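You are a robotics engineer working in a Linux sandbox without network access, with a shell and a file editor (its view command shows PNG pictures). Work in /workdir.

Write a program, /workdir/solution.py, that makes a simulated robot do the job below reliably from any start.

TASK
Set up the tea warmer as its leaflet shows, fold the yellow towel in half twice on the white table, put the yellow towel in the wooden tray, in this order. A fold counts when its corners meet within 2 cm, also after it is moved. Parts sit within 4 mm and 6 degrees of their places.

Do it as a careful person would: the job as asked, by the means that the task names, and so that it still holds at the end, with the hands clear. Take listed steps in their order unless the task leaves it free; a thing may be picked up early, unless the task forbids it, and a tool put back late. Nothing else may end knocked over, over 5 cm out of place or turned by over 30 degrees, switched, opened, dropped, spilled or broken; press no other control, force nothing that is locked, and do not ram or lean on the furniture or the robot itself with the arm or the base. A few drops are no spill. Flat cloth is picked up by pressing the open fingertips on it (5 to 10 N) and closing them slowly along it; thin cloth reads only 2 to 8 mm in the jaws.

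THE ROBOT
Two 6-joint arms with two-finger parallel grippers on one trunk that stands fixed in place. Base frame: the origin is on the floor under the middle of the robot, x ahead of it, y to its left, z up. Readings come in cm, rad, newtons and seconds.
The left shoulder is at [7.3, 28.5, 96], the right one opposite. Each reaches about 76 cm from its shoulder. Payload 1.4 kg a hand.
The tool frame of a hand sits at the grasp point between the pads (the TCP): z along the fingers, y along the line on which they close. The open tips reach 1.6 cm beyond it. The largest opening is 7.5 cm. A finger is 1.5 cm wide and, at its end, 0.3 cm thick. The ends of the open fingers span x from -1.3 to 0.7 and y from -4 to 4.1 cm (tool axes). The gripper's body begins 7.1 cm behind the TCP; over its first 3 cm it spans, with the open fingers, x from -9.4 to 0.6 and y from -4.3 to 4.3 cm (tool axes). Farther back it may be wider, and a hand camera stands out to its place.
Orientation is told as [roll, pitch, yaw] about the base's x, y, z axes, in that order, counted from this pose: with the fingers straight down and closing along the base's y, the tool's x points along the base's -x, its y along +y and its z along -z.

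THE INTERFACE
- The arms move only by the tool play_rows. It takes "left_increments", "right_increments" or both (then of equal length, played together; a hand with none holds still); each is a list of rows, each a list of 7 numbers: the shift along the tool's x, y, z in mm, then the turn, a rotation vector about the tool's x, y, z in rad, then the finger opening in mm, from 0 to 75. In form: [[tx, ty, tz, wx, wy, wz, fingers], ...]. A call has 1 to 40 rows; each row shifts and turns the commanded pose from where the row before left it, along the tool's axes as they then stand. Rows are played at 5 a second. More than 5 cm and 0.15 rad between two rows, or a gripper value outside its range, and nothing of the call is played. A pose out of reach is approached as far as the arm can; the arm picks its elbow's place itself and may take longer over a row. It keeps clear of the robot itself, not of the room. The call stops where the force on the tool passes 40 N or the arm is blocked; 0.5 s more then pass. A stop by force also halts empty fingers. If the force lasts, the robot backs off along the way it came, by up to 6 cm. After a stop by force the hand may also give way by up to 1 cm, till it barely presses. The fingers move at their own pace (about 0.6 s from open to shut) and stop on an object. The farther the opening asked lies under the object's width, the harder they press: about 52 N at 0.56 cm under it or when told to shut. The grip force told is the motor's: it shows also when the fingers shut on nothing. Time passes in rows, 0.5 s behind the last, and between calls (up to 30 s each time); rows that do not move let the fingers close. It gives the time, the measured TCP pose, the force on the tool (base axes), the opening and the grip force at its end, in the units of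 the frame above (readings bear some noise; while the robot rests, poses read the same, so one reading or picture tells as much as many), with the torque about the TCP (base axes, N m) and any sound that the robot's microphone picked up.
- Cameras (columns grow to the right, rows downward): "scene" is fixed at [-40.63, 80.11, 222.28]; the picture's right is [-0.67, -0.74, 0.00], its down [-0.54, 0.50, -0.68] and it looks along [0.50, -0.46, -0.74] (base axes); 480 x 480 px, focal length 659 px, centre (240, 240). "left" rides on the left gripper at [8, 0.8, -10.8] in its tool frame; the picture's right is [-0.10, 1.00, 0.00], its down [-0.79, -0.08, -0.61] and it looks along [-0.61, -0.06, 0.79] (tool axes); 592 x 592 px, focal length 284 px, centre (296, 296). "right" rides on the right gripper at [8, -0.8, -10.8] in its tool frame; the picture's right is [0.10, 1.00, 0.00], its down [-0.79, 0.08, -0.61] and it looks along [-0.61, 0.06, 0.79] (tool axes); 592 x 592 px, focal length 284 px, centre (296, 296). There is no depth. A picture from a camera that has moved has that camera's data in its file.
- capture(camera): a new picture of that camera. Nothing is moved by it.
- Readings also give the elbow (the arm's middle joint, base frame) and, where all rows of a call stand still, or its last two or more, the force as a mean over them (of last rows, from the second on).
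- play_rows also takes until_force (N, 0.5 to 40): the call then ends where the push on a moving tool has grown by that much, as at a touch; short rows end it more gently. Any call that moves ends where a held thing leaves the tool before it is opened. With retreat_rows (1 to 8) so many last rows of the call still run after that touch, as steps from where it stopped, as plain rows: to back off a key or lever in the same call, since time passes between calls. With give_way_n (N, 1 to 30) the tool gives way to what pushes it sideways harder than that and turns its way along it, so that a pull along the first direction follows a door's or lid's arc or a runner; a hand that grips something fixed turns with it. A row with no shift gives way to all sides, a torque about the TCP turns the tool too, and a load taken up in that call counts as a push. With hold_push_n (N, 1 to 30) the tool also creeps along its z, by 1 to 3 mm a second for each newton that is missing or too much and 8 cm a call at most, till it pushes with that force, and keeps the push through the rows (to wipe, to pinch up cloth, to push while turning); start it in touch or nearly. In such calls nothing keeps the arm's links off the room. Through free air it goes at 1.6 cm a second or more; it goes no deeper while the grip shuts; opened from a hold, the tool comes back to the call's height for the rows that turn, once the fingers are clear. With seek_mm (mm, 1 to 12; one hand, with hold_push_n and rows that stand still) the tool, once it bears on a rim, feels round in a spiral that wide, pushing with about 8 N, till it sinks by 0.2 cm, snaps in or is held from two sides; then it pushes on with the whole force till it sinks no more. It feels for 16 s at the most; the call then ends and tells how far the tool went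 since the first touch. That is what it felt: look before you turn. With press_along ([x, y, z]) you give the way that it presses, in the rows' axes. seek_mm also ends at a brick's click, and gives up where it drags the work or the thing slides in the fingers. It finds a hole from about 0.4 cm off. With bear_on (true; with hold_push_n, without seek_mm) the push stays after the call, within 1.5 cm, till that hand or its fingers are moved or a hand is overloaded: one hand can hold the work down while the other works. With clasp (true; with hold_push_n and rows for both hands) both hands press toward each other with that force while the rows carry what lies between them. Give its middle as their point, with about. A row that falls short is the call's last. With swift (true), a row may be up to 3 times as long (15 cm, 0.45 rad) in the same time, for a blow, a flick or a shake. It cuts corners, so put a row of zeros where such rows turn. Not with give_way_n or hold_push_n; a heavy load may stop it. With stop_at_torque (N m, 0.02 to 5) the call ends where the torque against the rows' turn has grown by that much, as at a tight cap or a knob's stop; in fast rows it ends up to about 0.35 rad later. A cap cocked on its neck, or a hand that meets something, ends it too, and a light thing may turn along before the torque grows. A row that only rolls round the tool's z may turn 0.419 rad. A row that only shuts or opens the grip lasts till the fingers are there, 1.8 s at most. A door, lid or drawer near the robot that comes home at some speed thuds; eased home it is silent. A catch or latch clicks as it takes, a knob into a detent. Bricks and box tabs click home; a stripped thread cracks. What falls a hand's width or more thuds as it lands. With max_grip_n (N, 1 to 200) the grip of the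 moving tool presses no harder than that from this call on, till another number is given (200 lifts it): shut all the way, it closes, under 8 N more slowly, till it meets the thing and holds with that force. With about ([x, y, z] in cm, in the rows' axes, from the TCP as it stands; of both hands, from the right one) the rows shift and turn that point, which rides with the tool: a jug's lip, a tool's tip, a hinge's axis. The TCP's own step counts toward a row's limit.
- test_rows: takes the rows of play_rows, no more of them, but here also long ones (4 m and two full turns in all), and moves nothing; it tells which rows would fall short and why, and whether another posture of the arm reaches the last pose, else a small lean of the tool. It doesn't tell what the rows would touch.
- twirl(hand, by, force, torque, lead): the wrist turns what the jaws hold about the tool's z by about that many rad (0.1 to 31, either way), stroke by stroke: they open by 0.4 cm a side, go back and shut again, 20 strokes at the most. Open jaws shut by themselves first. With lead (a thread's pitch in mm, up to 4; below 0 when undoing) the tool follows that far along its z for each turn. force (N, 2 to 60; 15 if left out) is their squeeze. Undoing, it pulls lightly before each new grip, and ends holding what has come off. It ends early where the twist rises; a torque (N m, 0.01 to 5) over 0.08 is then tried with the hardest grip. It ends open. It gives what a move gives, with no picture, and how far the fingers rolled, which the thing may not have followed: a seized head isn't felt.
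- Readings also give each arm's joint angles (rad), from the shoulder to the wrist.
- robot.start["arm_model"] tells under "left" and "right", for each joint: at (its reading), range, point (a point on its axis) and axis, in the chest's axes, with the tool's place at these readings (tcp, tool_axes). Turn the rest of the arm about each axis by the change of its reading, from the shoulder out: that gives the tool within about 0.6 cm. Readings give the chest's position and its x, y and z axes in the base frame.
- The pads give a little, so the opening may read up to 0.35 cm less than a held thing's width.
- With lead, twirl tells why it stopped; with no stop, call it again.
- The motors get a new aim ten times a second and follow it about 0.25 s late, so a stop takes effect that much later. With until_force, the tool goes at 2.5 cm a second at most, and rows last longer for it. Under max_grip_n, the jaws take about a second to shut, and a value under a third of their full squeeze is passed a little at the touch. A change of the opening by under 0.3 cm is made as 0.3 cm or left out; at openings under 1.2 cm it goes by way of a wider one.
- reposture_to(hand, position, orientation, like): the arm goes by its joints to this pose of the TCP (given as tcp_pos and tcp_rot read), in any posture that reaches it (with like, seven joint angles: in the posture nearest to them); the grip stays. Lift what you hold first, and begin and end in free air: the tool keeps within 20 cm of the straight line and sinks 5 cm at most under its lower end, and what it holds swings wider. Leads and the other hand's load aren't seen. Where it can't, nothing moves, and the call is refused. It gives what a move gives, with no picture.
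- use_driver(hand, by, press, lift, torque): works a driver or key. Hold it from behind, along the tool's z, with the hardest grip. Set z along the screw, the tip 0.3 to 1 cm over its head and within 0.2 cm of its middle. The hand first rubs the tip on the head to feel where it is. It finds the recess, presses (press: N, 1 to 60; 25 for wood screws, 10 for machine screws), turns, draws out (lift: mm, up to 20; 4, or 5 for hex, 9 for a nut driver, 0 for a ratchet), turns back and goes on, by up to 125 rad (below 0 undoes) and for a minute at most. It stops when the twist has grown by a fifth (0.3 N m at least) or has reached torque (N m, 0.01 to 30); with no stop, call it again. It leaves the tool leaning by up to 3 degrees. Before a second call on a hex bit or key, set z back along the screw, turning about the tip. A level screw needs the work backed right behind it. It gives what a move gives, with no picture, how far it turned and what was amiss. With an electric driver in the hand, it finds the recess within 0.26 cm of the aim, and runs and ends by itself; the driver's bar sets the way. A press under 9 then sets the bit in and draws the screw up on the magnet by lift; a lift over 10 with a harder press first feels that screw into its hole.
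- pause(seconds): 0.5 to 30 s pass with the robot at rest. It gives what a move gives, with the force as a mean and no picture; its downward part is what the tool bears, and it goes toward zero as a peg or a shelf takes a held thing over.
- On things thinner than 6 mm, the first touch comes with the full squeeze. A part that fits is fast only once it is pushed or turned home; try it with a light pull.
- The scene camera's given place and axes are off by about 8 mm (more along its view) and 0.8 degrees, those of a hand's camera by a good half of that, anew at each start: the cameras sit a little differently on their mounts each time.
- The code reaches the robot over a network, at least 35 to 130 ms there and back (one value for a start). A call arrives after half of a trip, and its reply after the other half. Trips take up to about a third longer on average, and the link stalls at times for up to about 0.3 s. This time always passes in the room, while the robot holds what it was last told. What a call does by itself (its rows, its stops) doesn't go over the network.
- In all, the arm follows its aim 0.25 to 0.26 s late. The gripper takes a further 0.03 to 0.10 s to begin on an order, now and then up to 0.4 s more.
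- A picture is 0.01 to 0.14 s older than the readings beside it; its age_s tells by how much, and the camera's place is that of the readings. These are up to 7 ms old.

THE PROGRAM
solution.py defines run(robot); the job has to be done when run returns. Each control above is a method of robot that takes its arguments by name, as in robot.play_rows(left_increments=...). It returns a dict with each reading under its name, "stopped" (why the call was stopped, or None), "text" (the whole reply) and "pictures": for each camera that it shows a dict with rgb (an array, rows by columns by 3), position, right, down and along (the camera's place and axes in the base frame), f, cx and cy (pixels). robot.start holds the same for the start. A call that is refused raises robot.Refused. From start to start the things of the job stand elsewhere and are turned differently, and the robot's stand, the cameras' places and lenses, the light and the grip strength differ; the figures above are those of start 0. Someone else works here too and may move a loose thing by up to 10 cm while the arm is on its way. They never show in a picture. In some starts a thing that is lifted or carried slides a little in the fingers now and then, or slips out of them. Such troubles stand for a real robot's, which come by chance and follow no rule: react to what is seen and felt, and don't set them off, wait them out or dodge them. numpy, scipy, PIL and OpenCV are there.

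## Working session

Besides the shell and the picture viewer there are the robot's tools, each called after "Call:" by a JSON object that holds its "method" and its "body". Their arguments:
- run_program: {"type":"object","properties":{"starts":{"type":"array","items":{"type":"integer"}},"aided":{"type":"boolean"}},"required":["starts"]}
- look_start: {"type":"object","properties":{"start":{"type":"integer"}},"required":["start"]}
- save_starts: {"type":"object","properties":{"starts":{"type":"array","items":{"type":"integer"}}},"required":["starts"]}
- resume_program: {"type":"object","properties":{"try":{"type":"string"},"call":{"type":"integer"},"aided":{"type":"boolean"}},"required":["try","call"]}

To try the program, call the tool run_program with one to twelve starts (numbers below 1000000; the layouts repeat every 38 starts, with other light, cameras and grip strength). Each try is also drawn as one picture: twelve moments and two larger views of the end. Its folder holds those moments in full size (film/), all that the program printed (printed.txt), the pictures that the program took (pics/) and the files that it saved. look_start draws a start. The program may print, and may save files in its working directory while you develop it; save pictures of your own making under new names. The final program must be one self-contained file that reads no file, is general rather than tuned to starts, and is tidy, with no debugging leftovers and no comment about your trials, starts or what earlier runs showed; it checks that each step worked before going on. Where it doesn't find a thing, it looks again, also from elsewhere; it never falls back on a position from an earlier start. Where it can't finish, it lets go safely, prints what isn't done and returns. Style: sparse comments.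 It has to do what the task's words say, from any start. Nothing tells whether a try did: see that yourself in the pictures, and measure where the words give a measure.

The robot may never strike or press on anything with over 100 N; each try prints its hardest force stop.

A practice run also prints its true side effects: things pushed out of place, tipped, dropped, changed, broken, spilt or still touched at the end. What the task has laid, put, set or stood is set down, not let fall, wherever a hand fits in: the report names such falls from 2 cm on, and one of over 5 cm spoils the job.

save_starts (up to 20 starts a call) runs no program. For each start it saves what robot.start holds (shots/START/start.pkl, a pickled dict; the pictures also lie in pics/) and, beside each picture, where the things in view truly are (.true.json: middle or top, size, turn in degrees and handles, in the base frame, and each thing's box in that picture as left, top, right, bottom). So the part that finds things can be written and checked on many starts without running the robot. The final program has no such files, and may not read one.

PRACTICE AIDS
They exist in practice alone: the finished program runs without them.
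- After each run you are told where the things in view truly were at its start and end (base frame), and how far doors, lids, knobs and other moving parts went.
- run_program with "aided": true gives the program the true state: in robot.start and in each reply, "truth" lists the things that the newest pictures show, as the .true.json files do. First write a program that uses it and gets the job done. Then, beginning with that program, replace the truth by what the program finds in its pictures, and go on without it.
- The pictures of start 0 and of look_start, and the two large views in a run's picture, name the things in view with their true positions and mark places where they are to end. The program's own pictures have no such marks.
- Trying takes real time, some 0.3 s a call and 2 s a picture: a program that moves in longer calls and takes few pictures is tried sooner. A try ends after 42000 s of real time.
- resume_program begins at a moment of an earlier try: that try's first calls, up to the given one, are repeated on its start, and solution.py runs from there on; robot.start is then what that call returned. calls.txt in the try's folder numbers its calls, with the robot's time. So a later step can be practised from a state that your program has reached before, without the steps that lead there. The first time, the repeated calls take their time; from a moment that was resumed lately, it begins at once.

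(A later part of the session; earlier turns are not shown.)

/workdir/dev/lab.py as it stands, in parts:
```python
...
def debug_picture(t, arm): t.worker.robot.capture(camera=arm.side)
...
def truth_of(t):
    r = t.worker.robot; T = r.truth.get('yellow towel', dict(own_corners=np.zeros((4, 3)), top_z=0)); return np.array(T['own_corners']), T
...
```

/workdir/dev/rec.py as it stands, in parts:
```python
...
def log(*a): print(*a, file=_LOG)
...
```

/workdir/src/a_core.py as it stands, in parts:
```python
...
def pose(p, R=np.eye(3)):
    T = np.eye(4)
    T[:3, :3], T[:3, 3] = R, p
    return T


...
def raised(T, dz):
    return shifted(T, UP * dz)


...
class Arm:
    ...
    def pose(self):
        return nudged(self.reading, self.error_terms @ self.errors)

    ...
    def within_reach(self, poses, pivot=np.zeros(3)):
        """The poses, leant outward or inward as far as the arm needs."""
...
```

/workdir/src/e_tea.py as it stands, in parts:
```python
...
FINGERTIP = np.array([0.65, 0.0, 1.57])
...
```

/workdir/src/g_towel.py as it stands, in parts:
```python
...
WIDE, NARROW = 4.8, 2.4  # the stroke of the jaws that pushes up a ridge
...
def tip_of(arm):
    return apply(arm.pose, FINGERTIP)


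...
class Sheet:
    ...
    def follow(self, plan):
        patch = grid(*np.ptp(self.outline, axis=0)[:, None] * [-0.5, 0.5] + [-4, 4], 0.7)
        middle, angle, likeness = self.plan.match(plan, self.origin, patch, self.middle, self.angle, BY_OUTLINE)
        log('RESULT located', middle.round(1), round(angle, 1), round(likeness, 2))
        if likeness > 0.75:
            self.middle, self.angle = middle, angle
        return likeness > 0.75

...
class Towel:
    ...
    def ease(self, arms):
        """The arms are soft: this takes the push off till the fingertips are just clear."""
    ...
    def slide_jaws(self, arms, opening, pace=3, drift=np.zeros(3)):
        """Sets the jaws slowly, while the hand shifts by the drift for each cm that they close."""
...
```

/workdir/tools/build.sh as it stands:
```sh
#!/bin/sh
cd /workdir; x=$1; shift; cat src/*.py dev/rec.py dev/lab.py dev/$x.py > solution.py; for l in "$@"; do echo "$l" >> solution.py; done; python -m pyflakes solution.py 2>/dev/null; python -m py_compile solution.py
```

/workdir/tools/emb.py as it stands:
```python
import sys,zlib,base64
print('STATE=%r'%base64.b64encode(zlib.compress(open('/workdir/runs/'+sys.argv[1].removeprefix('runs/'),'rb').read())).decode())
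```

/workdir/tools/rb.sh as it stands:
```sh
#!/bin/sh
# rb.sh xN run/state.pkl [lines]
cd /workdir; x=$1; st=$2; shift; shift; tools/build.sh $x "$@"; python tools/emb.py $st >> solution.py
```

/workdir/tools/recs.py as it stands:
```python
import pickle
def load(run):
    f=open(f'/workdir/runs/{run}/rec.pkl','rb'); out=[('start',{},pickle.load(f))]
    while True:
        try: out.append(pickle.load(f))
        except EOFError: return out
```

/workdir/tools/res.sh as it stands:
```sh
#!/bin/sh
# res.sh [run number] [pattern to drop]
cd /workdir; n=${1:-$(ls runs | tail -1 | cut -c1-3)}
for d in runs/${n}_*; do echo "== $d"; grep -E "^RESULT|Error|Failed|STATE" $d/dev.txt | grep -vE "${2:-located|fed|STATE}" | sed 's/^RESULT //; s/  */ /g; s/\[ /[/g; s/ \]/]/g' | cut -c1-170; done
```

Call:
{"method": "run_program", "body": {"starts": [21,14,0,8,15,19], "aided": true}}

```text
start 21: the program ran to its end; ended at 433 s after 242 calls; force stops 0; side effects: none; picture: runs/069_start21/film.png
truly, at the start (base frame, cm): green tea warmer middle [44.0, -34.5, 76.5], turned -45.0 degrees; tealight middle [30.9, -38.8, 74.8], turned -85.0 degrees; cross grate middle [28.5, -45.0, 74.6], turned -45.0 degrees; green teapot middle [43.1, -58.6, 78.4], turned 177.0 degrees; ginger piece middle [23.2, -43.4, 74.8], turned -89.0 degrees; steel infuser middle [43.0, -45.5, 77.0], turned -90.0 degrees; blooming tea ball middle [26.4, -30.9, 76.0], turned -97.0 degrees; green teapot lid middle [22.2, -63.9, 75.9], turned -162.0 degrees; yellow towel middle [41.5, -7.1, 74.1], its own corners [[25.4, 11.2, 74.2], [26.6, -25.0, 74.3], [56.7, -24.9, 74.1], [55.5, 11.4, 74.1]], 100% lying open; white table top [46.5, -18.0, 74.0], turned -90.0 degrees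; towel tray top [40.1, 22.3, 74.5], turned -1.0 degrees; little dish middle [26.4, -30.9, 74.6], turned -97.0 degrees; teapot leaflet middle [63.9, -48.0, 85.4], turned -90.0 degrees; wooden tray middle [40.1, 22.3, 75.2], turned -1.0 degrees
truly, at the end (base frame, cm): green tea warmer middle [44.0, -34.5, 76.5], turned -45.0 degrees; tealight middle [30.9, -38.8, 74.8], turned -85.0 degrees; cross grate middle [28.5, -45.0, 74.6], turned -45.0 degrees; green teapot middle [43.1, -58.6, 78.4], turned 177.0 degrees; ginger piece middle [23.2, -43.4, 74.8], turned -89.0 degrees; steel infuser middle [43.0, -45.5, 77.0], turned -90.0 degrees; blooming tea ball middle [26.4, -30.9, 76.0], turned -97.0 degrees; green teapot lid middle [22.2, -63.9, 75.9], turned -162.0 degrees; yellow towel middle [38.7, 22.4, 75.1], its own corners [[48.5, 12.4, 76.9], [31.3, 12.6, 76.0], [30.6, 12.8, 75.8], [32.9, 14.5, 75.1]], 36% lying open; white table top [46.5, -18.0, 74.0], turned -90.0 degrees; towel tray top [40.1, 22.3, 74.5], turned -1.0 degrees; wooden tray middle [40.1, 22.3, 75.2], turned -1.0 degrees; little dish middle [26.4, -30.9, 74.6], turned -97.0 degrees; teapot leaflet middle [63.9, -48.0, 85.4], turned -90.0 degrees

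start 14: the program ran to its end; ended at 287 s after 162 calls; force stops 0; side effects: none; picture: runs/069_start14/film.png
truly, at the start (base frame, cm): green tea warmer middle [59.0, -34.5, 76.5], turned -45.0 degrees; tealight middle [46.3, -37.3, 74.8], turned -87.0 degrees; cross grate middle [43.6, -50.5, 74.6], turned -55.0 degrees; green teapot middle [58.9, -57.0, 78.4], turned 180.0 degrees; ginger piece middle [39.8, -37.5, 74.8], turned -94.0 degrees; steel infuser middle [61.5, -45.6, 77.0], turned -91.0 degrees; blooming tea ball middle [43.3, -29.8, 76.0], turned -103.0 degrees; green teapot lid middle [43.6, -65.8, 75.9], turned -176.0 degrees; yellow towel middle [56.5, -7.1, 74.1], its own corners [[40.4, 11.2, 74.2], [41.6, -25.0, 74.3], [71.7, -24.9, 74.1], [70.5, 11.4, 74.1]], 100% lying open; white table top [61.5, -18.0, 74.0], turned -90.0 degrees; towel tray top [56.5, 23.5, 74.5], turned 0.0 degrees; little dish middle [43.3, -29.8, 74.6], turned -103.0 degrees; wooden tray middle [56.5, 23.5, 75.2], turned 0.0 degrees
truly, at the end (base frame, cm): green tea warmer middle [59.0, -34.5, 76.5], turned -45.0 degrees; tealight middle [46.3, -37.3, 74.8], turned -87.0 degrees; cross grate middle [43.6, -50.5, 74.6], turned -55.0 degrees; green teapot middle [58.9, -57.0, 78.4], turned 180.0 degrees; ginger piece middle [39.8, -37.5, 74.8], turned -94.0 degrees; steel infuser middle [61.5, -45.6, 77.0], turned -91.0 degrees; blooming tea ball middle [43.3, -29.8, 76.0], turned -103.0 degrees; green teapot lid middle [43.6, -65.8, 75.9], turned -176.0 degrees; yellow towel middle [56.0, 25.1, 75.0], its own corners [[47.2, 18.4, 75.5], [47.8, 17.8, 74.6], [46.0, 18.6, 74.6], [47.7, 18.8, 75.2]], 27% lying open; white table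 top [61.5, -18.0, 74.0], turned -90.0 degrees; towel tray top [56.5, 23.5, 74.5], turned 0.0 degrees; wooden tray middle [56.5, 23.5, 75.2], turned 0.0 degrees; little dish middle [43.3, -29.8, 74.6], turned -103.0 degrees

start 0: the program ran to its end; ended at 340 s after 219 calls; force stops 0; side effects: none; picture: runs/069_start0/film.png
truly, at the start (base frame, cm): green tea warmer middle [54.0, -29.5, 76.5], turned -45.0 degrees; tealight middle [42.5, -33.0, 74.8], turned -90.0 degrees; cross grate middle [36.8, -40.8, 74.6], turned -44.0 degrees; green teapot middle [51.0, -53.8, 78.4], turned 178.0 degrees; ginger piece middle [42.6, -41.6, 74.8], turned -91.0 degrees; steel infuser middle [55.2, -42.9, 77.0], turned -95.0 degrees; blooming tea ball middle [38.7, -25.1, 76.0], turned -98.0 degrees; green teapot lid middle [35.3, -60.5, 75.9], turned 89.0 degrees; yellow towel middle [51.5, -2.1, 74.1], its own corners [[35.4, 16.2, 74.2], [36.6, -20.0, 74.3], [66.7, -19.9, 74.1], [65.5, 16.4, 74.1]], 100% lying open; white table top [56.5, -13.0, 74.0], turned -90.0 degrees; towel tray top [52.2, 27.4, 74.5], turned 0.0 degrees; little dish middle [38.7, -25.1, 74.6], turned -98.0 degrees; wooden tray middle [52.2, 27.4, 75.2], turned 0.0 degrees; gingerbread roof middle [31.5, -85.5, 75.2], turned 0.0 degrees; lower tree half middle [45.5, -81.1, 78.7], turned -90.0 degrees
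truly, at the end (base frame, cm): green tea warmer middle [53.5, -30.0, 76.5], turned -42.0 degrees; tealight middle [42.5, -33.0, 74.8], turned -90.0 degrees; cross grate middle [36.8, -40.8, 74.6], turned -44.0 degrees; green teapot middle [51.0, -53.8, 78.4], turned 178.0 degrees; ginger piece middle [42.6, -41.6, 74.8], turned -91.0 degrees; steel infuser middle [55.2, -42.9, 77.0], turned -95.0 degrees; blooming tea ball middle [38.7, -25.1, 76.0], turned -98.0 degrees; green teapot lid middle [35.3, -60.5, 75.9], turned 89.0 degrees; yellow towel middle [56.2, -16.5, 75.1], its own corners [[53.3, -23.3, 78.2], [56.9, -24.8, 74.1], [45.3, -21.8, 74.1], [61.3, -17.7, 74.3]], 24% lying open; white table top [56.5, -13.0, 74.0], turned -90.0 degrees; towel tray top [52.3, 26.7, 74.5], turned 1.0 degrees; little dish middle [38.7, -25.1, 74.6], turned -98.0 degrees; teapot leaflet middle [73.9, -43.0, 85.4], turned -90.0 degrees; wooden tray middle [52.3, 26.7, 75.2], turned 1.0 degrees
7, in locate
    raise Failed('lost sight of the towel')
<run_path>.Failed: lost sight of the towel

start 8: the program ran to its end; ended at 284 s after 162 calls; force stops 0; side effects: none; picture: runs/069_start8/film.png
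truly, at the start (base frame, cm): green tea warmer middle [59.0, -29.5, 76.5], turned -45.0 degrees; tealight middle [46.9, -35.2, 74.8], turned -94.0 degrees; cross grate middle [44.0, -43.0, 74.6], turned -45.0 degrees; green teapot middle [59.1, -52.1, 78.4], turned -179.0 degrees; ginger piece middle [39.8, -36.9, 74.8], turned -99.0 degrees; steel infuser middle [58.0, -40.5, 77.0], turned -90.0 degrees; blooming tea ball middle [40.7, -27.6, 76.0], turned -101.0 degrees; green teapot lid middle [41.6, -58.0, 75.9], turned -88.0 degrees; yellow towel middle [56.5, -2.1, 74.1], its own corners [[40.4, 16.2, 74.2], [41.6, -20.0, 74.3], [71.7, -19.9, 74.1], [70.5, 16.4, 74.1]], 100% lying open; white table top [61.5, -13.0, 74.0], turned -90.0 degrees; towel tray top [57.9, 28.1, 74.5], turned 2.0 degrees; little dish middle [40.7, -27.6, 74.6], turned -101.0 degrees; wooden tray middle [57.9, 28.1, 75.2], turned 2.0 degrees
truly, at the end (base frame, cm): green tea warmer middle [59.0, -29.5, 76.5], turned -45.0 degrees; tealight middle [46.9, -35.2, 74.8], turned -94.0 degrees; cross grate middle [44.0, -43.0, 74.6], turned -45.0 degrees; green teapot middle [59.1, -52.1, 78.4], turned -179.0 degrees; ginger piece middle [39.8, -36.9, 74.8], turned -99.0 degrees; steel infuser middle [58.0, -40.5, 77.0], turned -90.0 degrees; blooming tea ball middle [40.7, -27.6, 76.0], turned -101.0 degrees; green teapot lid middle [41.6, -58.0, 75.9], turned -88.0 degrees; yellow towel middle [57.8, 29.9, 75.2], its own corners [[49.6, 22.0, 75.2], [51.3, 20.3, 74.6], [49.0, 23.6, 74.6], [50.8, 22.0, 74.9]], 27% lying open; white table top [61.5, -13.0, 74.0], turned -90.0 degrees; towel tray top [57.9, 28.1, 74.5], turned 2.0 degrees; wooden tray middle [57.9, 28.1, 75.2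], turned 2.0 degrees; little dish middle [40.7, -27.6, 74.6], turned -101.0 degrees

start 15: the program ran to its end; ended at 291 s after 172 calls; force stops 0; side effects: none; picture: runs/069_start15/film.png
truly, at the start (base frame, cm): green tea warmer middle [49.0, -19.5, 76.5], turned -45.0 degrees; tealight middle [35.9, -26.2, 74.8], turned -98.0 degrees; cross grate middle [33.7, -31.7, 74.6], turned -54.0 degrees; green teapot middle [48.0, -44.7, 78.4], turned 178.0 degrees; ginger piece middle [55.6, -35.0, 74.8], turned -117.0 degrees; steel infuser middle [48.7, -31.8, 77.0], turned -93.0 degrees; blooming tea ball middle [31.9, -14.3, 76.0], turned -79.0 degrees; green teapot lid middle [31.0, -49.7, 75.9], turned -86.0 degrees; yellow towel middle [46.5, 7.9, 74.1], its own corners [[30.4, 26.2, 74.2], [31.6, -10.0, 74.3], [61.7, -9.9, 74.1], [60.5, 26.4, 74.1]], 100% lying open; white table top [51.5, -3.0, 74.0], turned -90.0 degrees; towel tray top [45.9, 38.3, 74.5], turned -2.0 degrees; lower tree half middle [40.5, -71.1, 78.7], turned -90.0 degrees; gingerbread roof middle [26.5, -75.5, 75.2], turned 0.0 degrees; gingerbread fence middle [35.5, -75.5, 76.9], turned -90.0 degrees; little dish middle [31.9, -14.3, 74.6], turned -79.0 degrees; wooden tray middle [45.9, 38.3, 75.2], turned -2.0 degrees
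truly, at the end (base frame, cm): green tea warmer middle [49.0, -19.5, 76.5], turned -45.0 degrees; tealight middle [35.9, -26.2, 74.8], turned -98.0 degrees; cross grate middle [33.7, -31.7, 74.6], turned -54.0 degrees; green teapot middle [48.0, -44.7, 78.4], turned 178.0 degrees; ginger piece middle [55.6, -35.0, 74.8], turned -117.0 degrees; steel infuser middle [48.7, -31.8, 77.0], turned -93.0 degrees; blooming tea ball middle [31.9, -14.3, 76.0], turned -79.0 degrees; green teapot lid middle [31.0, -49.7, 75.9], turned -86.0 degrees; yellow towel middle [47.2, 40.3, 75.3], its own corners [[40.4, 32.4, 74.9], [36.5, 32.5, 74.6], [34.8, 34.3, 74.6], [50.7, 35.2, 74.9]], 29% lying open; white table top [51.5, -3.0, 74.0], turned -90.0 degrees; towel tray top [45.9, 38.3, 74.5], turned -2.0 degrees; wooden tray middle [45.9, 38.3, 75.2], turned -2.0 degrees; little dish middle [31.9, -14.3, 74.6], turned -79.0 degrees; lower tree half middle [40.5, -71.1, 78.7], turned -90.0 degrees; gingerbread fence middle [35.5, -75.5, 76.9], turned -90.0 degrees; gingerbread roof middle [26.5, -75.5, 75.2], turned 0.0 degrees

start 19: the program ran to its end; ended at 285 s after 171 calls; force stops 0; side effects: none; picture: runs/069_start19/film.png
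truly, at the start (base frame, cm): green tea warmer middle [49.0, -24.5, 76.5], turned -45.0 degrees; tealight middle [48.2, -57.1, 74.8], turned 160.0 degrees; cross grate middle [32.6, -38.3, 74.6], turned -41.0 degrees; green teapot middle [48.9, -47.0, 78.4], turned 180.0 degrees; ginger piece middle [35.4, -28.5, 74.8], turned -111.0 degrees; steel infuser middle [48.2, -36.3, 77.0], turned -94.0 degrees; blooming tea ball middle [30.7, -19.0, 76.0], turned -80.0 degrees; green teapot lid middle [33.0, -53.8, 75.9], turned -116.0 degrees; yellow towel middle [46.5, 2.9, 74.1], its own corners [[30.4, 21.2, 74.2], [31.6, -15.0, 74.3], [61.7, -14.9, 74.1], [60.5, 21.4, 74.1]], 100% lying open; white table top [51.5, -8.0, 74.0], turned -90.0 degrees; towel tray top [45.4, 33.3, 74.5], turned 2.0 degrees; little dish middle [30.7, -19.0, 74.6], turned -80.0 degrees; teapot leaflet middle [68.9, -38.0, 85.4], turned -90.0 degrees; wooden tray middle [45.4, 33.3, 75.2], turned 2.0 degrees
truly, at the end (base frame, cm): green tea warmer middle [49.0, -24.5, 76.5], turned -45.0 degrees; tealight middle [48.2, -57.1, 74.8], turned 160.0 degrees; cross grate middle [32.6, -38.3, 74.6], turned -41.0 degrees; green teapot middle [48.9, -47.0, 78.4], turned 180.0 degrees; ginger piece middle [35.4, -28.5, 74.8], turned -111.0 degrees; steel infuser middle [48.2, -36.3, 77.0], turned -94.0 degrees; blooming tea ball middle [30.7, -19.0, 76.0], turned -80.0 degrees; green teapot lid middle [33.0, -53.8, 75.9], turned -116.0 degrees; yellow towel middle [45.3, 35.0, 75.2], its own corners [[36.5, 28.2, 75.3], [38.9, 25.6, 74.6], [36.7, 28.7, 74.6], [37.2, 28.4, 74.9]], 27% lying open; white table top [51.5, -8.0, 74.0], turned -90.0 degrees; towel tray top [45.4, 33.3, 74.5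], turned 2.0 degrees; wooden tray middle [45.4, 33.3, 75.2], turned 2.0 degrees; little dish middle [30.7, -19.0, 74.6], turned -80.0 degrees; lower tree half middle [40.5, -76.1, 78.7], turned -90.0 degrees; teapot leaflet middle [68.9, -38.0, 85.4], turned -90.0 degrees
```

```bash
cd /workdir; tools/res.sh 069 'fed|STATE|miss|rim|inside|located|stroked|released|turning|slid|far corner'
```

```text
== runs/069_start0
held [0.23, 0.26]
fold1 # 167 0-3 [-1.5 1.4 4.7] 1-2 [8.5 6.2] top 5.1
tab 45.0 0.0 true [48.6 50.1] [-0.06 -1.46] [5.1 0.4]
scooped 0.17 0.4 [5.8 1.6 0.6 6.8 -1.5 -2.7]
overhang 1.8 0.61 [0.6 1.4] -3 0.24 back 4.9
landed [0.8 -0.9 3.1] [4.7 -3.5 3.7 -3.5 -6. -6.7 0.6 8.4]
fold2 # 199 0-3 [-0.5 -9.8 2.] 1-2 [11.3 1.4] flap [7.1 4.7] max 16.6 top 5.3
 raise Failed('lost sight of the towel')
<run_path>.Failed: lost sight of the towel
== runs/069_start14
held [0.22, 0.24]
fold1 # 87 0-3 [0.1 0.9 0.8] 1-2 [-1.3 1.7] top 3.8
tab 51.9 1.8 true [55.8 55.7] [-0.24 -1.14] [3.6 2.8]
scooped 0.2 2.2 [6.9 0.5 0.1 6.9 -0.5 -0.6]
overhang 3.6 4.01 [1.25 -0.4] -7 0.31 back 5.2
landed [0.1 -0.5 1.8] [5.6 -3.7 4.5 -3.2 5.8 -4.9 6. -3.3]
fold2 # 116 0-3 [-0.4 -0.4 0.2] 1-2 [-1.3 1.7] flap [0.75 0.55] max 2.1 top 4.1
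turned # 138 0-3 [-0.5 0.2 0.2] 1-2 [1.4 1.1] flap [0.55 -0.45] max 1.8 top 3.8
touched 1.0 [0.11 -0.11 -0.64] [-2.7 1. 3.2]
under [0.13 -3.08 -0.56] [-1.7 -0.3 2.2]
taken 0.34
taken # 151 0-3 [-0.6 0.1 0.2] 1-2 [1.5 1.1] flap [0.65 -0.5] max 1.9 top 4.0
tail [4.2 3.6 4.5 4.6] [1.5 0.6 0.6 1.2]
end # 162 0-3 [-0.5 -0.4 0.3] 1-2 [1.8 -0.8] flap [0.55 0.4] max 2.0 top 3.8
== runs/069_start15
held [0.21, 0.22]
fold1 # 96 0-3 [0.2 1.9 -2.] 1-2 [1.6 1.4] top 4.7
tab 44.7 2.6 true [44.7 44.5] [2.25 0.35] [1.9 3.9]
scooped 0.17 2.8 [7.8 1.3 1. 7.6 -1. 0.7]
overhang 4.2 5.68 [-0.75 -1.45] -8 0.43 back 7.0
landed [-0. -0.1 1.4] [7.5 -0.8 7.8 -4.6 6.2 -6. 5.1 9.8]
fold2 # 125 0-3 [2.4 -10.6 0.1] 1-2 [1.6 1.4] flap [-0.7 9.8] max 15.8 top 3.8
turned # 149 0-3 [-11.1 -1.4 0.1] 1-2 [1.5 -1.7] flap [9.5 0.15] max 15.8 top 3.5
touched 0.2 [-0.05 0.05 -0.8] [-2.2 0.7 3.1]
under [0.17 -2.64 -0.78] [0.7 1.8 2.9]
taken 0.22
taken # 161 0-3 [-10.8 -1.5 0.2] 1-2 [1.5 -1.7] flap [9.75 0.1] max 15.9 top 3.9
tail [3.1 3.1 4.9 6.1] [0.9 0.6 0.6 0.9]
end # 172 0-3 [-10.3 -2.8 0.] 1-2 [1.7 -1.8] flap [9.9 0.4] max 15.9 top 4.8
== runs/069_start19
held [0.21, 0.21]
fold1 # 94 0-3 [0.4 2.2 -1.8] 1-2 [1.3 1.5] top 4.3
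tab 46.6 2.5 true [45.5 45.1] [2.22 0.03] [2. 3.8]
scooped 0.24 2.8 [6.8 2.9 0.6 6.6 0.8 0.7]
overhang 4.2 4.67 [-0.8 -0.4] -6 0.67 back 7.2
landed [0.4 -0.3 1.8] [5.8 -4.5 6.6 -3.2 5.4 -4.7 5.7 -4.2]
fold2 # 123 0-3 [0.1 -0.3 0.3] 1-2 [1.2 1.5] flap [-0.25 -0.4] max 1.9 top 3.9
turned # 149 0-3 [-0.5 -0.1 0.4] 1-2 [1.6 -1.2] flap [-0.55 0.35] max 2.0 top 3.1
touched -0.0 [-0.1 -0.02 -0.84] [-1.7 0.9 2.6]
under [-0.14 -3.03 -0.8] [-1.1 1.8 2.]
taken 0.31
taken # 160 0-3 [-0.4 -0.1 0.3] 1-2 [1.6 -1.2] flap [-0.5 0.35] max 2.0 top 3.4
tail [5. 2.3 5.5 5.1] [1.3 0.6 0.6 0.9]
end # 171 0-3 [-0.7 -0.2 0.4] 1-2 [2.2 -3.1] flap [-0.95 1.15] max 3.8 top 4.0
== runs/069_start21
held [0.22, 0.22]
fold1 # 120 0-3 [-0.4 0.9 -1.6] 1-2 [0. 1.1] top 3.8
tab 40.5 2.9 true [39.9 40.3] [1.61 0.71] [0.6 2.2]
scooped 0.15 2.8 [6.9 1.1 -3.1 6.6 0.4 -1.1]
overhang 4.2 5.59 [-0.55 -1.3] 8 0.45 back 7.4
landed [0. -0.1 1.6] [13.3 12.4 6. -5.7 6.1 -6.8 5.8 -3.7]
fold2 # 149 0-3 [7.5 16.1 -0.5] 1-2 [-0.1 1.1] flap [3.5 10.6] max 20.5 top 3.0
turned # 220 0-3 [17.4 3.5 -0.2] 1-2 [0.9 0.9] flap [9.35 4.4] max 19.6 top 2.9
touched 0.7 [0.07 -0.07 -0.45] [-0.9 0.7 1.6]
under [1.41 -2.71 0.07] [0.3 1.3 -0.8]
taken 0.3
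taken # 231 0-3 [17.2 3.5 -0.5] 1-2 [0.9 0.8] flap [9.65 4.35] max 19.8 top 4.5
tail [-2.2 -1.8 -1.6 0.1] [2.9 2. 1.8 1.1]
end # 242 0-3 [15.6 -2.1 1.8] 1-2 [0.7 -0.2] flap [9.75 0.75] max 17.9 top 4.5
== runs/069_start8
held [0.22, 0.19]
fold1 # 82 0-3 [0. 2.3 -1.4] 1-2 [1.6 1.7] top 3.7
tab 56.0 2.0 true [55.2 55.2] [1.46 -0.84] [2.2 3.6]
scooped 0.19 2.4 [7. 1.9 0.5 7. -0.2 0.2]
overhang 3.8 3.64 [1.75 0.35] 2 0.77 back 6.0
landed [0. -0.2 1.5] [7.1 -3.4 6.9 -2.6 5.2 -4.3 7.2 -2.7]
fold2 # 112 0-3 [-0.1 -0.7 0.3] 1-2 [1.6 1.7] flap [1.15 0.4] max 2.6 top 3.5
turned # 137 0-3 [-1.1 0.3 0.5] 1-2 [1.8 -1.6] flap [0.25 -0.95] max 2.6 top 3.6
touched 1.1 [-0.08 -0.1 -0.77] [-3.2 1.1 4.3]
under [0.14 -2.89 -0.75] [-3.7 5.4 5.5]
taken 0.29
taken # 151 0-3 [-1. 0.3 0.4] 1-2 [1.8 -1.6] flap [0.3 -0.95] max 2.6 top 3.3
tail [3.3 1.5 4.9 3.2] [1.2 0.6 0.6 0.9]
end # 162 0-3 [-1.2 0. 0.3] 1-2 [2.3 -3.3] flap [0.05 0.05] max 4.0 top 4.4
```

```bash
cd /workdir; for s in 0 8 15 19 14; do echo == $s; grep -E "RESULT (miss|fed|held|slid|located)|hang" runs/069_start$s/dev.txt | sed '/RESULT fold1/q' | awk '/hang/{h++} h<=4' | sed 's/RESULT //; s/  */ /g' | cut -c1-150; done
```

```text
== 0
located [48.1 -3.8] -3.0 0.96
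slid 0 # 42 0-3 [-30. 1.1 0.1] 1-2 [-30. 0.6] flap [ 0.1 36.05] max 47.5 top 0.5
located [46.9 -3.8] -2.1 0.97
slid 3 # 53 0-3 [-30. 1.1 0.1] 1-2 [-30. 0.4] flap [ 0. 35.85] max 47.3 top 0.8
located [45.1 -3.3] -3.6 0.92
miss left [-0.09 0.31] [0. 0.]
fed left 0.0 [0.4 0.3]
located [47.9 0.2] 0.9 0.88
miss right [-0.14 -0.41] [0. 0.]
fed right 0.0 [-0.25 0.56]
located [46.9 -0. ] 9.9 0.82
miss right [-0.88 -0.21] [0. 0.]
located [47.6 -0. ] -0.6 0.85
miss right [ 0.31 -0.2 ] [-0.62 -0.15]
fed right -0.9 [-0.35 0.3 ]
located [47.9 -0. ] -2.1 0.82
miss right [0.14 0.03] [-0.62 -0.15]
fed right -1.6 [-0.35 0.45]
located [47.1 -0.3] 9.9 0.82
miss right [-0.25 0.02] [-0.62 -0.15]
fed right -2.5 [0.04 0.45]
located [47.1 -0.3] 9.9 0.83
miss right [-0.21 -0.1 ] [-0.62 -0.15]
fed right -3.0 [0.31 0.28]
fed left 0.0 [1.2 1.05]
fed right -3.0 [0.95 1.1 ]
held [0.23, 0.26]
 hang 155 [48.4 -2.1 19.2] [0.23, 0.26] [ -3. 19.6 6. 1.6 -16.1 2.4 2.1 -20.6 12. -0.9 14.9 5.5]
 hang 158 [60.6 4.3 19.6] [0.23, 0.23] [ -4. 20.5 6.6 2.4 -14.6 1.5 1.9 -19.9 11.2 -2.7 15.3 5.9]
 hang 161 [42.3 0.2 2.8] [0.23, 0.23] [ 7. 18.3 5.1 16.4 -13. 0.1 8. -19.3 0.1 8. 16. 0.7]
 hang 165 [39.7 -0.3 7.4] [2.03, 2.03] [ 8.9 17.6 5.1 18.6 -13.2 0.1 10.1 -19.4 0.1 10.4 16.2 0.4]
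== 8
located [48.4 -1.7] -1.5 0.95
slid 0 # 37 0-3 [-29.7 0.8 -1.1] 1-2 [-29.6 0.6] flap [-0.15 36.1 ] max 47.4 top 0.4
located [48.2 -1.4] -3.0 0.91
miss left [-0.13 -0.1 ] [0. 0.]
fed left 0.0 [0.3 0.45]
located [48.4 -1.7] -3.0 0.93
miss right [-0.07 0.1 ] [0. 0.]
fed right 0.0 [0.45 0.35]
fed left 0.0 [0.95 1.25]
fed right 0.0 [1.3 1.46]
held [0.22, 0.19]
 hang 70 [48.3 -1.8 18.4] [0.22, 0.19] [ -0.7 18. 4.5 -0.9 -18.1 5. 0.5 -19.8 6.3 1.1 16.3 4.8]
 hang 73 [63.1 3.5 19.8] [0.22, 0.19] short [ -2. 17.6 6.1 -1.1 -18.4 7.4 -0.7 -19.9 8.4 -0.2 16.2 6.6]
 hang 76 [44.5 3.3 2.8] [0.22, 0.19] [ 11. 17. 2.4 10.6 -17.7 0.1 9.1 -19.4 0.1 10.9 14.8 3.5]
 hang 80 [41.9 3.3 7.6] [2.02, 1.98] [ 13.3 17.1 2.2 13.2 -17.7 0.1 11.6 -19.4 0.1 13.3 14.8 3.6]
== 15
located [38.8 7.7] 0.0 0.97
slid 0 # 36 0-3 [-30. -0.1 -0.7] 1-2 [-30. -0.5] flap [-1.3 36. ] max 47.5 top 0.3
located [38.8 8.2] 0.0 0.96
miss left [-0.08 -0.05] [0. 0.]
fed left 0.0 [0.6 0. ]
located [38.8 8.2] -1.5 0.96
miss left [-0.13 -0.02] [0. 0.]
fed left 0.7 [0.35 0.35]
located [40.3 6.9] 0.0 0.95
miss right [0.02 0.05] [0. 0.]
fed right 0.0 [0.5 0.34]
fed left 0.7 [1.1 1.2]
fed right 0.0 [1.4 1.15]
held [0.21, 0.22]
 hang 84 [39.8 7.7 18.7] [0.21, 0.22] [ -1.1 18.8 4.7 -2.1 -17.3 4.9 0.6 -19.3 7.1 -0.1 16.8 4.7]
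 hang 87 [53.1 15.2 19.6] [0.21, 0.22] [ -0.6 18.3 5.9 -1.4 -17.8 6.3 -0.4 -19.3 7.4 0.5 16.7 6.2]
 hang 90 [35. 13.7 2.8] [0.21, 0.22] [ 10. 17.4 1.3 11.1 -16.9 0.1 9.5 -18.4 0.1 9.8 16. 3.6]
 hang 94 [32.2 13.3 7.4] [2.01, 2.02] [ 12.5 18. 1.9 14. -16.6 0.1 12.4 -18. 0.1 12.3 16.1 3.9]
== 19
located [38.8 2.4] 0.0 0.95
slid 0 # 36 0-3 [-29.6 0. -1.3] 1-2 [-30. -0.3] flap [-0.9 36.05] max 47.3 top 0.4
located [39.3 2.4] 0.0 0.93
miss left [ 0.02 -0.19] [0. 0.]
fed left 0.0 [0.55 0.55]
located [38.8 2.4] 0.0 0.94
miss right [-0.14 -0.13] [0. 0.]
fed right 0.0 [ 0.5 -0.05]
located [38.8 2.4] 0.0 0.93
miss right [-0.02 -0.24] [0. 0.]
fed right 0.6 [0.65 0.45]
fed left 0.0 [1.25 1.3 ]
fed right 0.6 [1.45 1.25]
held [0.21, 0.21]
 hang 82 [38.9 2.4 18.7] [0.21, 0.21] [ -1.2 18.9 4.8 -2.4 -17.2 5.2 -2.2 -18.6 6.4 -0. 17.3 5. ]
 hang 85 [53. 8.1 19.6] [0.21, 0.21] [ -1.8 19.3 6. -1.9 -16.9 5.7 -1.7 -18.3 7.1 -0.1 17.7 6.4]
 hang 88 [35. 8.2 2.9] [0.21, 0.21] [ 10.7 17.2 1.3 10. -17.1 0.1 8.8 -18.6 0.1 10.3 15.7 3.7]
 hang 92 [32.3 7.9 7.5] [2.01, 2.01] [ 13.2 17.7 2. 12.8 -16.9 0.1 11.5 -18.4 0.1 12.8 15.5 3.8]
== 14
located [48.5 -7.8] -6.0 0.96
slid 0 # 38 0-3 [-30. 2.5 -0.1] 1-2 [-28.1 2.6] flap [ 1.15 35.95] max 47.5 top 0.4
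located [49. -7.8] -4.5 0.93
miss left [-0.27 0.12] [0. 0.]
fed left 0.0 [0.45 0.5 ]
located [47. -7.] -3.0 0.88
miss right [-0.02 -0.17] [0. 0.]
fed right 0.0 [0.45 0.45]
fed left 0.0 [1.15 1.25]
fed right 0.0 [1.3 1.05]
held [0.22, 0.24]
 hang 75 [48.1 -7.5 17.7] [0.22, 0.24] [ 0.2 17.9 4.1 -5.6 -15.5 6.2 -0.8 -19.5 6.4 2.2 16.1 4.3]
 hang 78 [61.1 -2.7 19.3] [0.22, 0.24] [ 2. 17.4 5.5 -5.5 -15.8 8.1 -1. -19.5 8.1 2.8 16.2 6.3]
 hang 81 [43.2 -0.6 2.7] [0.22, 0.24] [ 13. 14.6 3.4 5.4 -17.3 0.1 6.6 -19.8 0.1 12.8 13.5 2.9]
 hang 85 [40.4 -0.4 7.2] [2.02, 2.04] [ 15.4 14.2 3.6 7.2 -18.7 0.1 8.5 -20.4 0.1 15.3 13.3 2.8]
```

```bash
cd /workdir; A=""; for r in 069_start8 069_start15 069_start19 069_start21 068_start3 068_start34; do n=$(grep -B2 "RESULT miss right" runs/$r/dev.txt | grep capture | tail -1 | sed 's/ *#//; s/ .*//'); m=$(grep -B1 "RESULT fed right" runs/$r/dev.txt | grep capture | tail -1 | sed 's/ *#//; s/ .*//'); h=$(grep -B1 -m1 "   hang" runs/$r/dev.txt | head -1 | sed 's/ *#//; s/ .*//'); A="$A $r:$n,$m,$h"; grep -m1 "   hang" runs/$r/dev.txt | sed 's/  */ /g'; grep -m1 "TOWEL survey" runs/$r/dev.txt | sed 's/  */ /g'; done; echo $A; python tools/pm.py 6 310 130,60,462,400 $A
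```

```text
 hang 70 [48.3 -1.8 18.4] [0.22, 0.19] [ -0.7 18. 4.5 -0.9 -18.1 5. 0.5 -19.8 6.3 1.1 16.3 4.8]
TOWEL survey mine [ 40.7 16.4 41.8 -19.9 72.1 -19.8 71.1 16.6] true [ 40.4 16.2 74.2 41.6 -20. 74.3 71.7 -19.9 74.1 70.5 16.4 74.1] top 74.3 open 1.0
 hang 84 [39.8 7.7 18.7] [0.21, 0.22] [ -1.1 18.8 4.7 -2.1 -17.3 4.9 0.6 -19.3 7.1 -0.1 16.8 4.7]
TOWEL survey mine [ 30.3 26. 31.4 -10. 61.8 -9.8 60.5 26.5] true [ 30.4 26.2 74.2 31.6 -10. 74.3 61.7 -9.9 74.1 60.5 26.4 74.1] top 74.3 open 1.0
 hang 82 [38.9 2.4 18.7] [0.21, 0.21] [ -1.2 18.9 4.8 -2.4 -17.2 5.2 -2.2 -18.6 6.4 -0. 17.3 5. ]
TOWEL survey mine [ 31.4 20.8 31.9 -15.3 62.2 -15.6 61.6 20.7] true [ 30.4 21.2 74.2 31.6 -15. 74.3 61.7 -14.9 74.1 60.5 21.4 74.1] top 74.3 open 1.0
 hang 108 [34.5 -7.3 18. ] [0.22, 0.22] [ -1.4 18.8 4.5 -2.1 -17.4 3.7 -1.6 -18.6 4.3 0.2 17.5 4.8]
TOWEL survey mine [ 25.7 11.8 27.4 -24.2 57.6 -23.4 55.8 12.6] true [ 25.4 11.2 74.2 26.6 -25. 74.3 56.7 -24.9 74.1 55.5 11.4 74.1] top 74.3 open 1.0
 hang 85 [44.7 13.6 18.7] [0.22, 0.22] [ -1.3 18.1 4.7 -0.8 -17.8 4.8 0.7 -19.1 5. -0.4 17. 4.9]
TOWEL survey mine [35.4 31.7 36.9 -4.6 67.2 -4.1 65.9 32.2] true [35.4 31.2 74.2 36.6 -5. 74.3 66.7 -4.9 74.1 65.5 31.4 74.1] top 74.3 open 1.0
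 hang 115 [49.3 13.4 18.3] [0.24, 0.22] [ -1.5 18.4 4.7 -2.6 -17.1 4.5 -0.1 -18.5 4.3 -1. 16.8 4.8]
TOWEL survey mine [40.8 31.4 41.8 -4.8 72.2 -4.6 71. 31.7] true [40.4 31.2 74.2 41.6 -5. 74.3 71.7 -4.9 74.1 70.5 31.4 74.1] top 74.3 open 1.0
069_start8:55,60,70 069_start15:70,75,84 069_start19:69,74,82 069_start21:96,101,108 068_start3:69,74,85 068_start34:100,105,115
```

View /workdir/view/m.png

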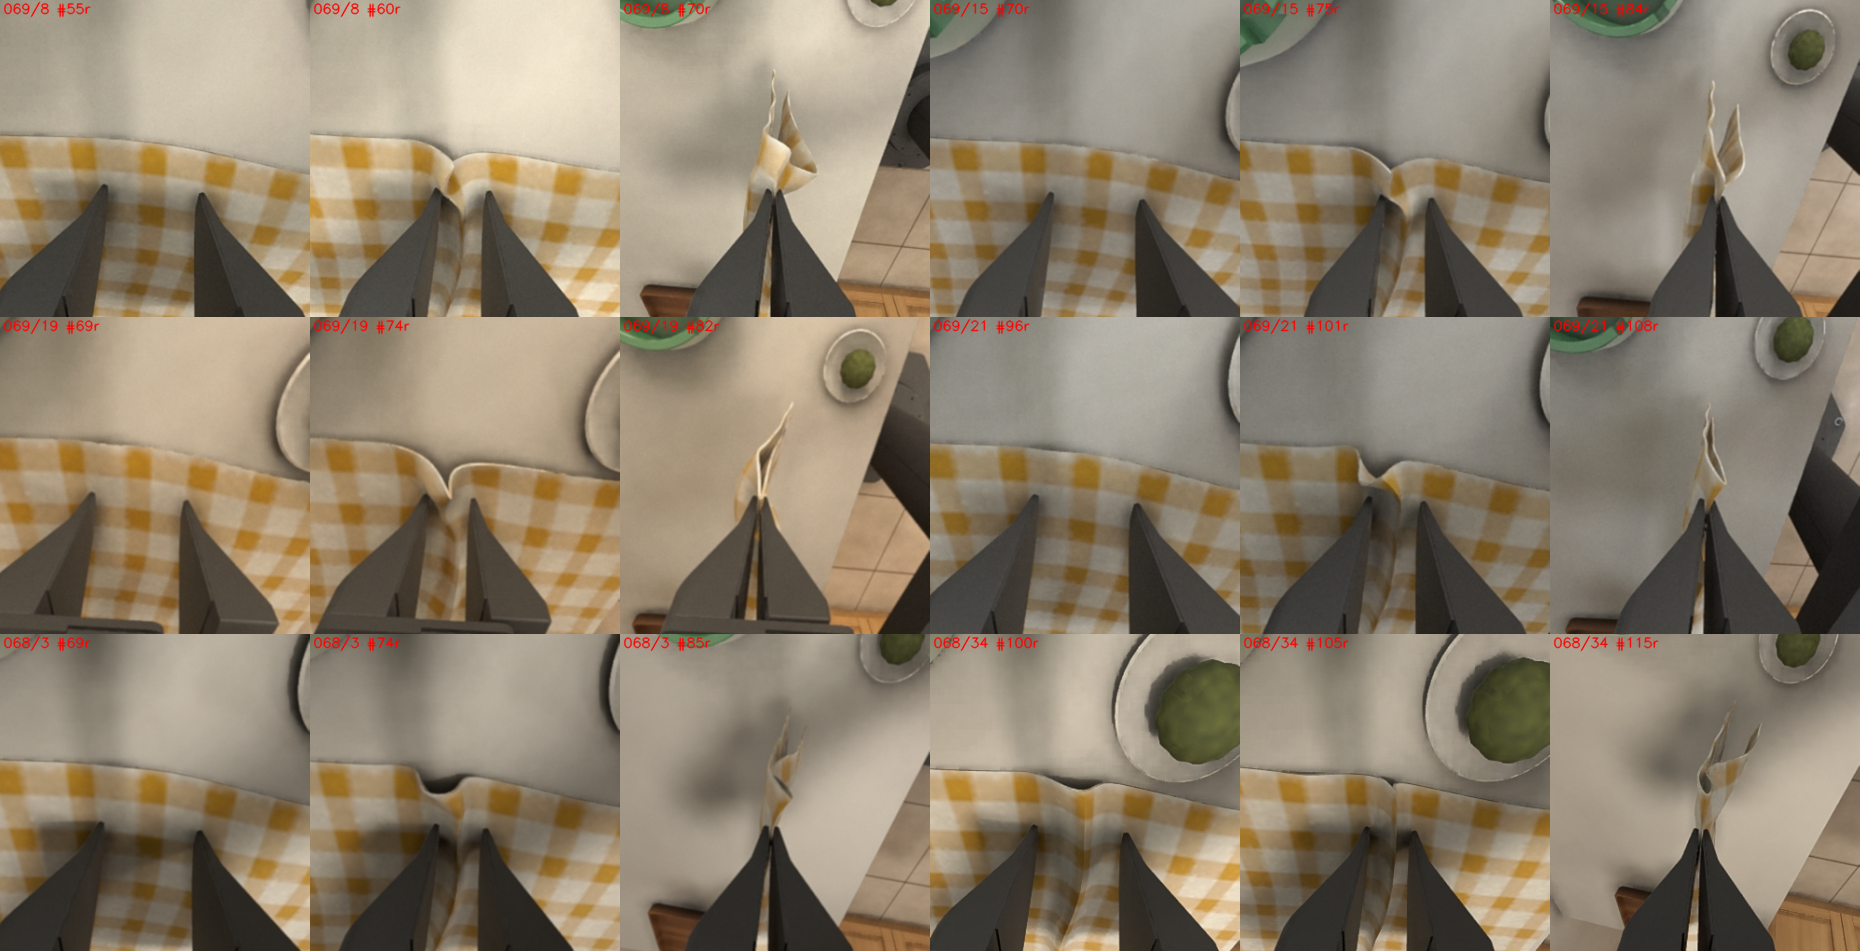

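```bash
cd /workdir; for s in 8 15 19; do grep -B5 -A0 "RESULT held" runs/069_start$s/dev.txt | head -0; sed -n '/RESULT miss right/,/RESULT held/p' runs/069_start$s/dev.txt | tail -22 | grep -E "^  #" | tail -13 | cut -c1-110; echo; done
cat > dev/v3.txt <<'E'
V='''
arms = w.arms
def mark(tag):
    debug_picture(t, L); C = truth_of(t)[0]; a, b = tip_of(L), tip_of(R)
    log('RESULT', tag, 'L', (a[0] - C[0, 0]).round(1), (C[3, 0] - a[0]).round(1), 'R', (b[0] - C[1, 0]).round(1), (C[2, 0] - b[0]).round(1), 'z', (C[:, 2] - 74).round(1), 'tips', np.round([a[2] - 74, b[2] - 74], 2), 'roll', np.degrees([x.pose[2, 1] for x in arms]).round(1), [x.width for x in arms], 'dx', np.round([a[0], b[0]], 2))
for a in arms: a.opening = NARROW
mark('narrow'); t.ease(arms); mark('eased'); debug_picture(t, R)
for o in (1.6, 0.8, 0): t.slide_jaws(arms, o); mark(o); debug_picture(t, R)
G = {a: a.pose for a in arms}
for z in (2, 5, 9, 18): w.follow({a: a.within_reach([raised(G[a], z)], FINGERTIP) for a in arms}, 1.8); mark(z); debug_picture(t, R)
'''
E
tools/rb.sh x15 runs/069_start15/state.pkl "$(cat dev/v3.txt)"
```

```text
  #61 t102 r n1 [ 48.91 -17.39  75.83] [-1.  1. 92.] F [-0.5, -0.2, 5.8] w 2.37 0.2    6.0s
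  #62 t103 l n1 [48.34 13.62 75.77] [  1.   0. -89.] F [-0.9, 0.0, 3.6] w 2.21 0.2    5.1s
  #62 t103 r n1 [ 48.9  -17.42  75.85] [-1.  1. 92.] F [1.5, 0.6, 3.2] w 2.34 0.1    5.1s
  #63 t104 l n1 [48.31 13.62 75.87] [  1.   0. -89.] F [1.0, -1.8, 3.3] w 2.18 0.1    3.2s
  #63 t104 r n1 [ 48.89 -17.42  75.89] [-1.  1. 92.] F [1.8, 1.1, 2.0] w 2.34 0.0    3.2s
  #64 t106 l n1 [48.21 13.53 75.9 ] [  1.  -0. -89.] F [3.2, -2.3, 1.0] w 2.18 0.0    5.3s
  #64 t106 r n1 [ 48.85 -17.38  75.89] [-1.  1. 92.] F [-0.1, 0.0, 0.7] w 2.34 0.0    5.3s
  #65 t107 l n1 [48.1  13.65 75.89] [  0.   0. -89.] F [0.1, -0.2, 0.0] w 2.18 0.1    4.6s
  #65 t107 r n1 [ 48.57 -17.44  75.94] [ 0.  1. 92.] F [0.3, 0.5, -0.1] w 2.34 0.1    4.6s
  #66 t108 l n1 [47.96 13.68 76.02] [ -0.  -0. -89.] F [4.0, -1.8, -1.5] w 2.46 0.0    2.4s
  #66 t108 r n1 [ 48.47 -17.43  76.06] [ 0.  1. 92.] F [0.9, -0.2, -0.6] w 2.34 0.0    2.4s
  #67 t111 l n10 [47.88 13.6  76.13] [ -0.  -0. -89.] F [-0.2, 0.3, -0.4] w 0.22 50.4 {'max_grip_n': 200}   11
  #67 t111 r n10 [ 48.4  -17.41  76.21] [ 1.  0. 92.] F [-1.2, 0.8, 0.5] w 0.19 50.4 {'max_grip_n': 200}   11.

  #73 t124 r n7 [39.9  -8.92 75.9 ] [ 2.  2. 86.] F [0.1, 0.3, 7.2] w 2.43 0.7 {'max_grip_n': 200}   27.8s
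  #74 capture {'camera': 'left'} 0.8s
  #75 capture {'camera': 'right'} 1.6s
  #76 t126 l n2 [39.24 23.03 75.86] [  3.  -1. -90.] F [1.6, -1.2, 0.1] w 2.22 0.0    4.6s
  #76 t126 r n2 [39.87 -8.91 75.94] [ 2.  2. 86.] F [-1.1, 0.4, 4.5] w 2.42 0.1    4.6s
  #77 t126 l n1 [39.25 23.05 75.9 ] [  3.  -1. -90.] F [2.1, -1.7, -1.1] w 2.22 0.1    2.5s
  #77 t126 r n1 [39.88 -8.93 75.95] [ 2.  2. 86.] F [0.4, 0.8, 3.5] w 2.42 0.1    2.5s
  #78 t127 r n1 [39.85 -8.91 75.96] [ 2.  2. 86.] F [-0.4, -0.8, 1.5] w 2.42 0.1    2.4s
  #79 t128 l n1 [38.95 23.11 76.15] [  3.  -1. -90.] F [0.8, -0.8, -0.1] w 2.22 0.0    2.0s
  #79 t128 r n1 [39.71 -8.97 76.03] [ 3.  2. 86.] F [1.2, 1.3, 0.4] w 2.42 0.1    2.0s
  #80 t129 r n1 [39.55 -9.07 76.2 ] [ 3.  3. 86.] F [1.1, 0.9, -0.2] w 2.42 0.1    1.9s
  #81 t133 l n10 [38.89 23.05 76.21] [  2.  -2. -91.] F [-0.7, -0.1, 0.7] w 0.21 54.2 {'max_grip_n': 200}   11
  #81 t133 r n10 [39.48 -8.95 76.25] [ 3.  3. 86.] F [0.0, 0.8, -0.4] w 0.22 53.9 {'max_grip_n': 200}   11.8s

  #72 t110 l n7 [38.36 18.22 75.53] [ -1.  -0. -89.] F [-0.9, -0.8, 8.9] w 2.35 1.1 {'max_grip_n': 200}   9.8s
  #72 t110 r n7 [ 39.12 -12.5   75.87] [-1.  3. 91.] F [-2.7, 0.7, 9.8] w 2.28 1.3 {'max_grip_n': 200}   9.8s
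  #73 capture {'camera': 'left'} 0.9s
  #74 capture {'camera': 'right'} 1.7s
  #75 t112 l n2 [38.39 18.27 75.65] [ -1.  -0. -89.] F [-0.6, -1.1, 2.6] w 2.34 0.6    4.5s
  #75 t112 r n2 [ 39.12 -12.49  75.99] [-1.  3. 91.] F [1.3, 1.2, 2.7] w 2.27 0.6    4.5s
  #76 t113 l n1 [38.21 18.27 75.71] [ -1.  -1. -89.] F [0.4, -1.1, -0.1] w 2.33 0.0    2.8s
  #76 t113 r n1 [ 39.1  -12.51  75.99] [-1.  3. 91.] F [-0.7, 0.3, 1.7] w 2.26 0.7    2.8s
  #77 t113 l n1 [38.1  18.37 75.93] [ -2.  -1. -89.] F [-0.6, 0.2, -1.2] w 2.33 0.1    2.6s
  #77 t113 r n1 [ 39.04 -12.53  76.01] [-1.  3. 91.] F [-0.5, 0.4, 0.5] w 2.26 0.1    2.6s
  #78 t114 r n1 [ 38.95 -12.62  76.29] [-1.  3. 91.] F [0.5, 0.8, -0.4] w 2.26 0.1    2.0s
  #79 t118 l n9 [38.08 18.32 76.08] [ -2.  -1. -90.] F [-0.4, 0.0, 0.3] w 0.21 58.7 {'max_grip_n': 200}   15.3
  #79 t118 r n9 [ 38.76 -12.73  76.43] [-1.  3. 91.] F [0.0, -0.4, 0.9] w 0.21 59.4 {'max_grip_n': 200}   15.3
```

Call:
{"method": "resume_program", "body": {"try": "069_start15", "call": 75, "aided": true}}

```text
start 15: the program ran to its end; ended at 145 s after 29 calls; force stops 0; side effects: honey towel is still touched; picture: runs/070_start15/film.png
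truly, at the start (base frame, cm): green tea warmer middle [49.0, -19.5, 76.5], turned -45.0 degrees; tealight middle [35.9, -26.2, 74.8], turned -98.0 degrees; cross grate middle [33.7, -31.7, 74.6], turned -54.0 degrees; green teapot middle [48.0, -44.7, 78.4], turned 178.0 degrees; ginger piece middle [55.6, -35.0, 74.8], turned -117.0 degrees; steel infuser middle [48.7, -31.8, 77.0], turned -93.0 degrees; blooming tea ball middle [31.9, -14.3, 76.0], turned -79.0 degrees; green teapot lid middle [31.0, -49.7, 75.9], turned -86.0 degrees; yellow towel middle [46.5, 7.9, 74.1], its own corners [[30.4, 26.2, 74.2], [31.6, -10.0, 74.3], [61.7, -9.9, 74.1], [60.5, 26.4, 74.1]], 100% lying open; white table top [51.5, -3.0, 74.0], turned -90.0 degrees; towel tray top [45.9, 38.3, 74.5], turned -2.0 degrees; lower tree half middle [40.5, -71.1, 78.7], turned -90.0 degrees; gingerbread roof middle [26.5, -75.5, 75.2], turned 0.0 degrees; gingerbread fence middle [35.5, -75.5, 76.9], turned -90.0 degrees; little dish middle [31.9, -14.3, 74.6], turned -79.0 degrees; wooden tray middle [45.9, 38.3, 75.2], turned -2.0 degrees
truly, at the end (base frame, cm): green tea warmer middle [49.0, -19.5, 76.5], turned -45.0 degrees; tealight middle [35.9, -26.2, 74.8], turned -98.0 degrees; cross grate middle [33.7, -31.7, 74.6], turned -54.0 degrees; green teapot middle [48.0, -44.7, 78.4], turned 178.0 degrees; ginger piece middle [55.6, -35.0, 74.8], turned -117.0 degrees; steel infuser middle [48.7, -31.8, 77.0], turned -93.0 degrees; blooming tea ball middle [31.9, -14.3, 76.0], turned -79.0 degrees; green teapot lid middle [31.0, -49.7, 75.9], turned -86.0 degrees; yellow towel middle [39.7, 7.8, 85.8], its own corners [[37.3, 27.0, 78.7], [40.5, -8.8, 79.1], [41.1, -11.0,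 80.7], [39.2, 25.0, 78.6]], 12% lying open; white table top [51.5, -3.0, 74.0], turned -90.0 degrees; little dish middle [31.9, -14.3, 74.6], turned -79.0 degrees; wooden tray middle [45.9, 38.3, 75.2], turned -2.0 degrees; teapot leaflet middle [68.0, -30.7, 85.4], turned -90.0 degrees
```

```bash
cd /workdir; tools/res.sh 070; python tools/pm.py 4 400 130,60,462,400 070:0-200r
```

```text
== runs/070_start15
narrow L 13.6 13.7 R 15.1 12.2 z [0.2 0.3 0.1 0.1] tips [-0.01 0.79] roll [1.7 -1.2] [2.24, 2.43] dx [38.78 41.48]
eased L 13.5 13.7 R 14.9 12.7 z [0.2 0.3 0.1 0.1] tips [0.19 1.07] roll [1.5 -0.2] [2.22, 2.42] dx [38.73 41.04]
1.6 L 13.2 14.0 R 15.2 10.6 z [0.2 0.3 0.1 0.1] tips [0.21 1.05] roll [1.3 0.3] [1.6, 1.64] dx [38.53 40.95]
0.8 L 13.2 14.1 R 14.3 8.7 z [0.2 0.3 0.1 0.1] tips [0.2 1.13] roll [1.1 0.3] [0.84, 0.76] dx [38.51 40.99]
0 L 13.0 13.8 R 14.1 8.9 z [0.2 0.3 0.1 0.1] tips [0.19 1.13] roll [1.1 0.2] [0.22, 0.21] dx [38.5 40.98]
2 L 12.6 13.4 R 14.3 9.3 z [0.2 0.2 0.1 0.1] tips [1.98 2.95] roll [1. 0.2] [0.22, 0.21] dx [38.42 40.94]
5 L 11.1 11.6 R 12.7 8.9 z [0.2 0.3 0.1 0.1] tips [5.26 6.13] roll [0.8 0.3] [0.22, 0.21] dx [38.53 41.]
9 L 8.1 8.2 R 8.9 5.2 z [0.2 0.2 0.1 0.1] tips [9.06 10.21] roll [1. 0.2] [0.22, 0.21] dx [38.49 40.96]
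18 L 1.4 0.5 R 0.5 0.6 z [4.7 5.1 6.7 4.6] tips [18.25 19.22] roll [1.1 0.1] [0.22, 0.21] dx [38.36 40.96]
```

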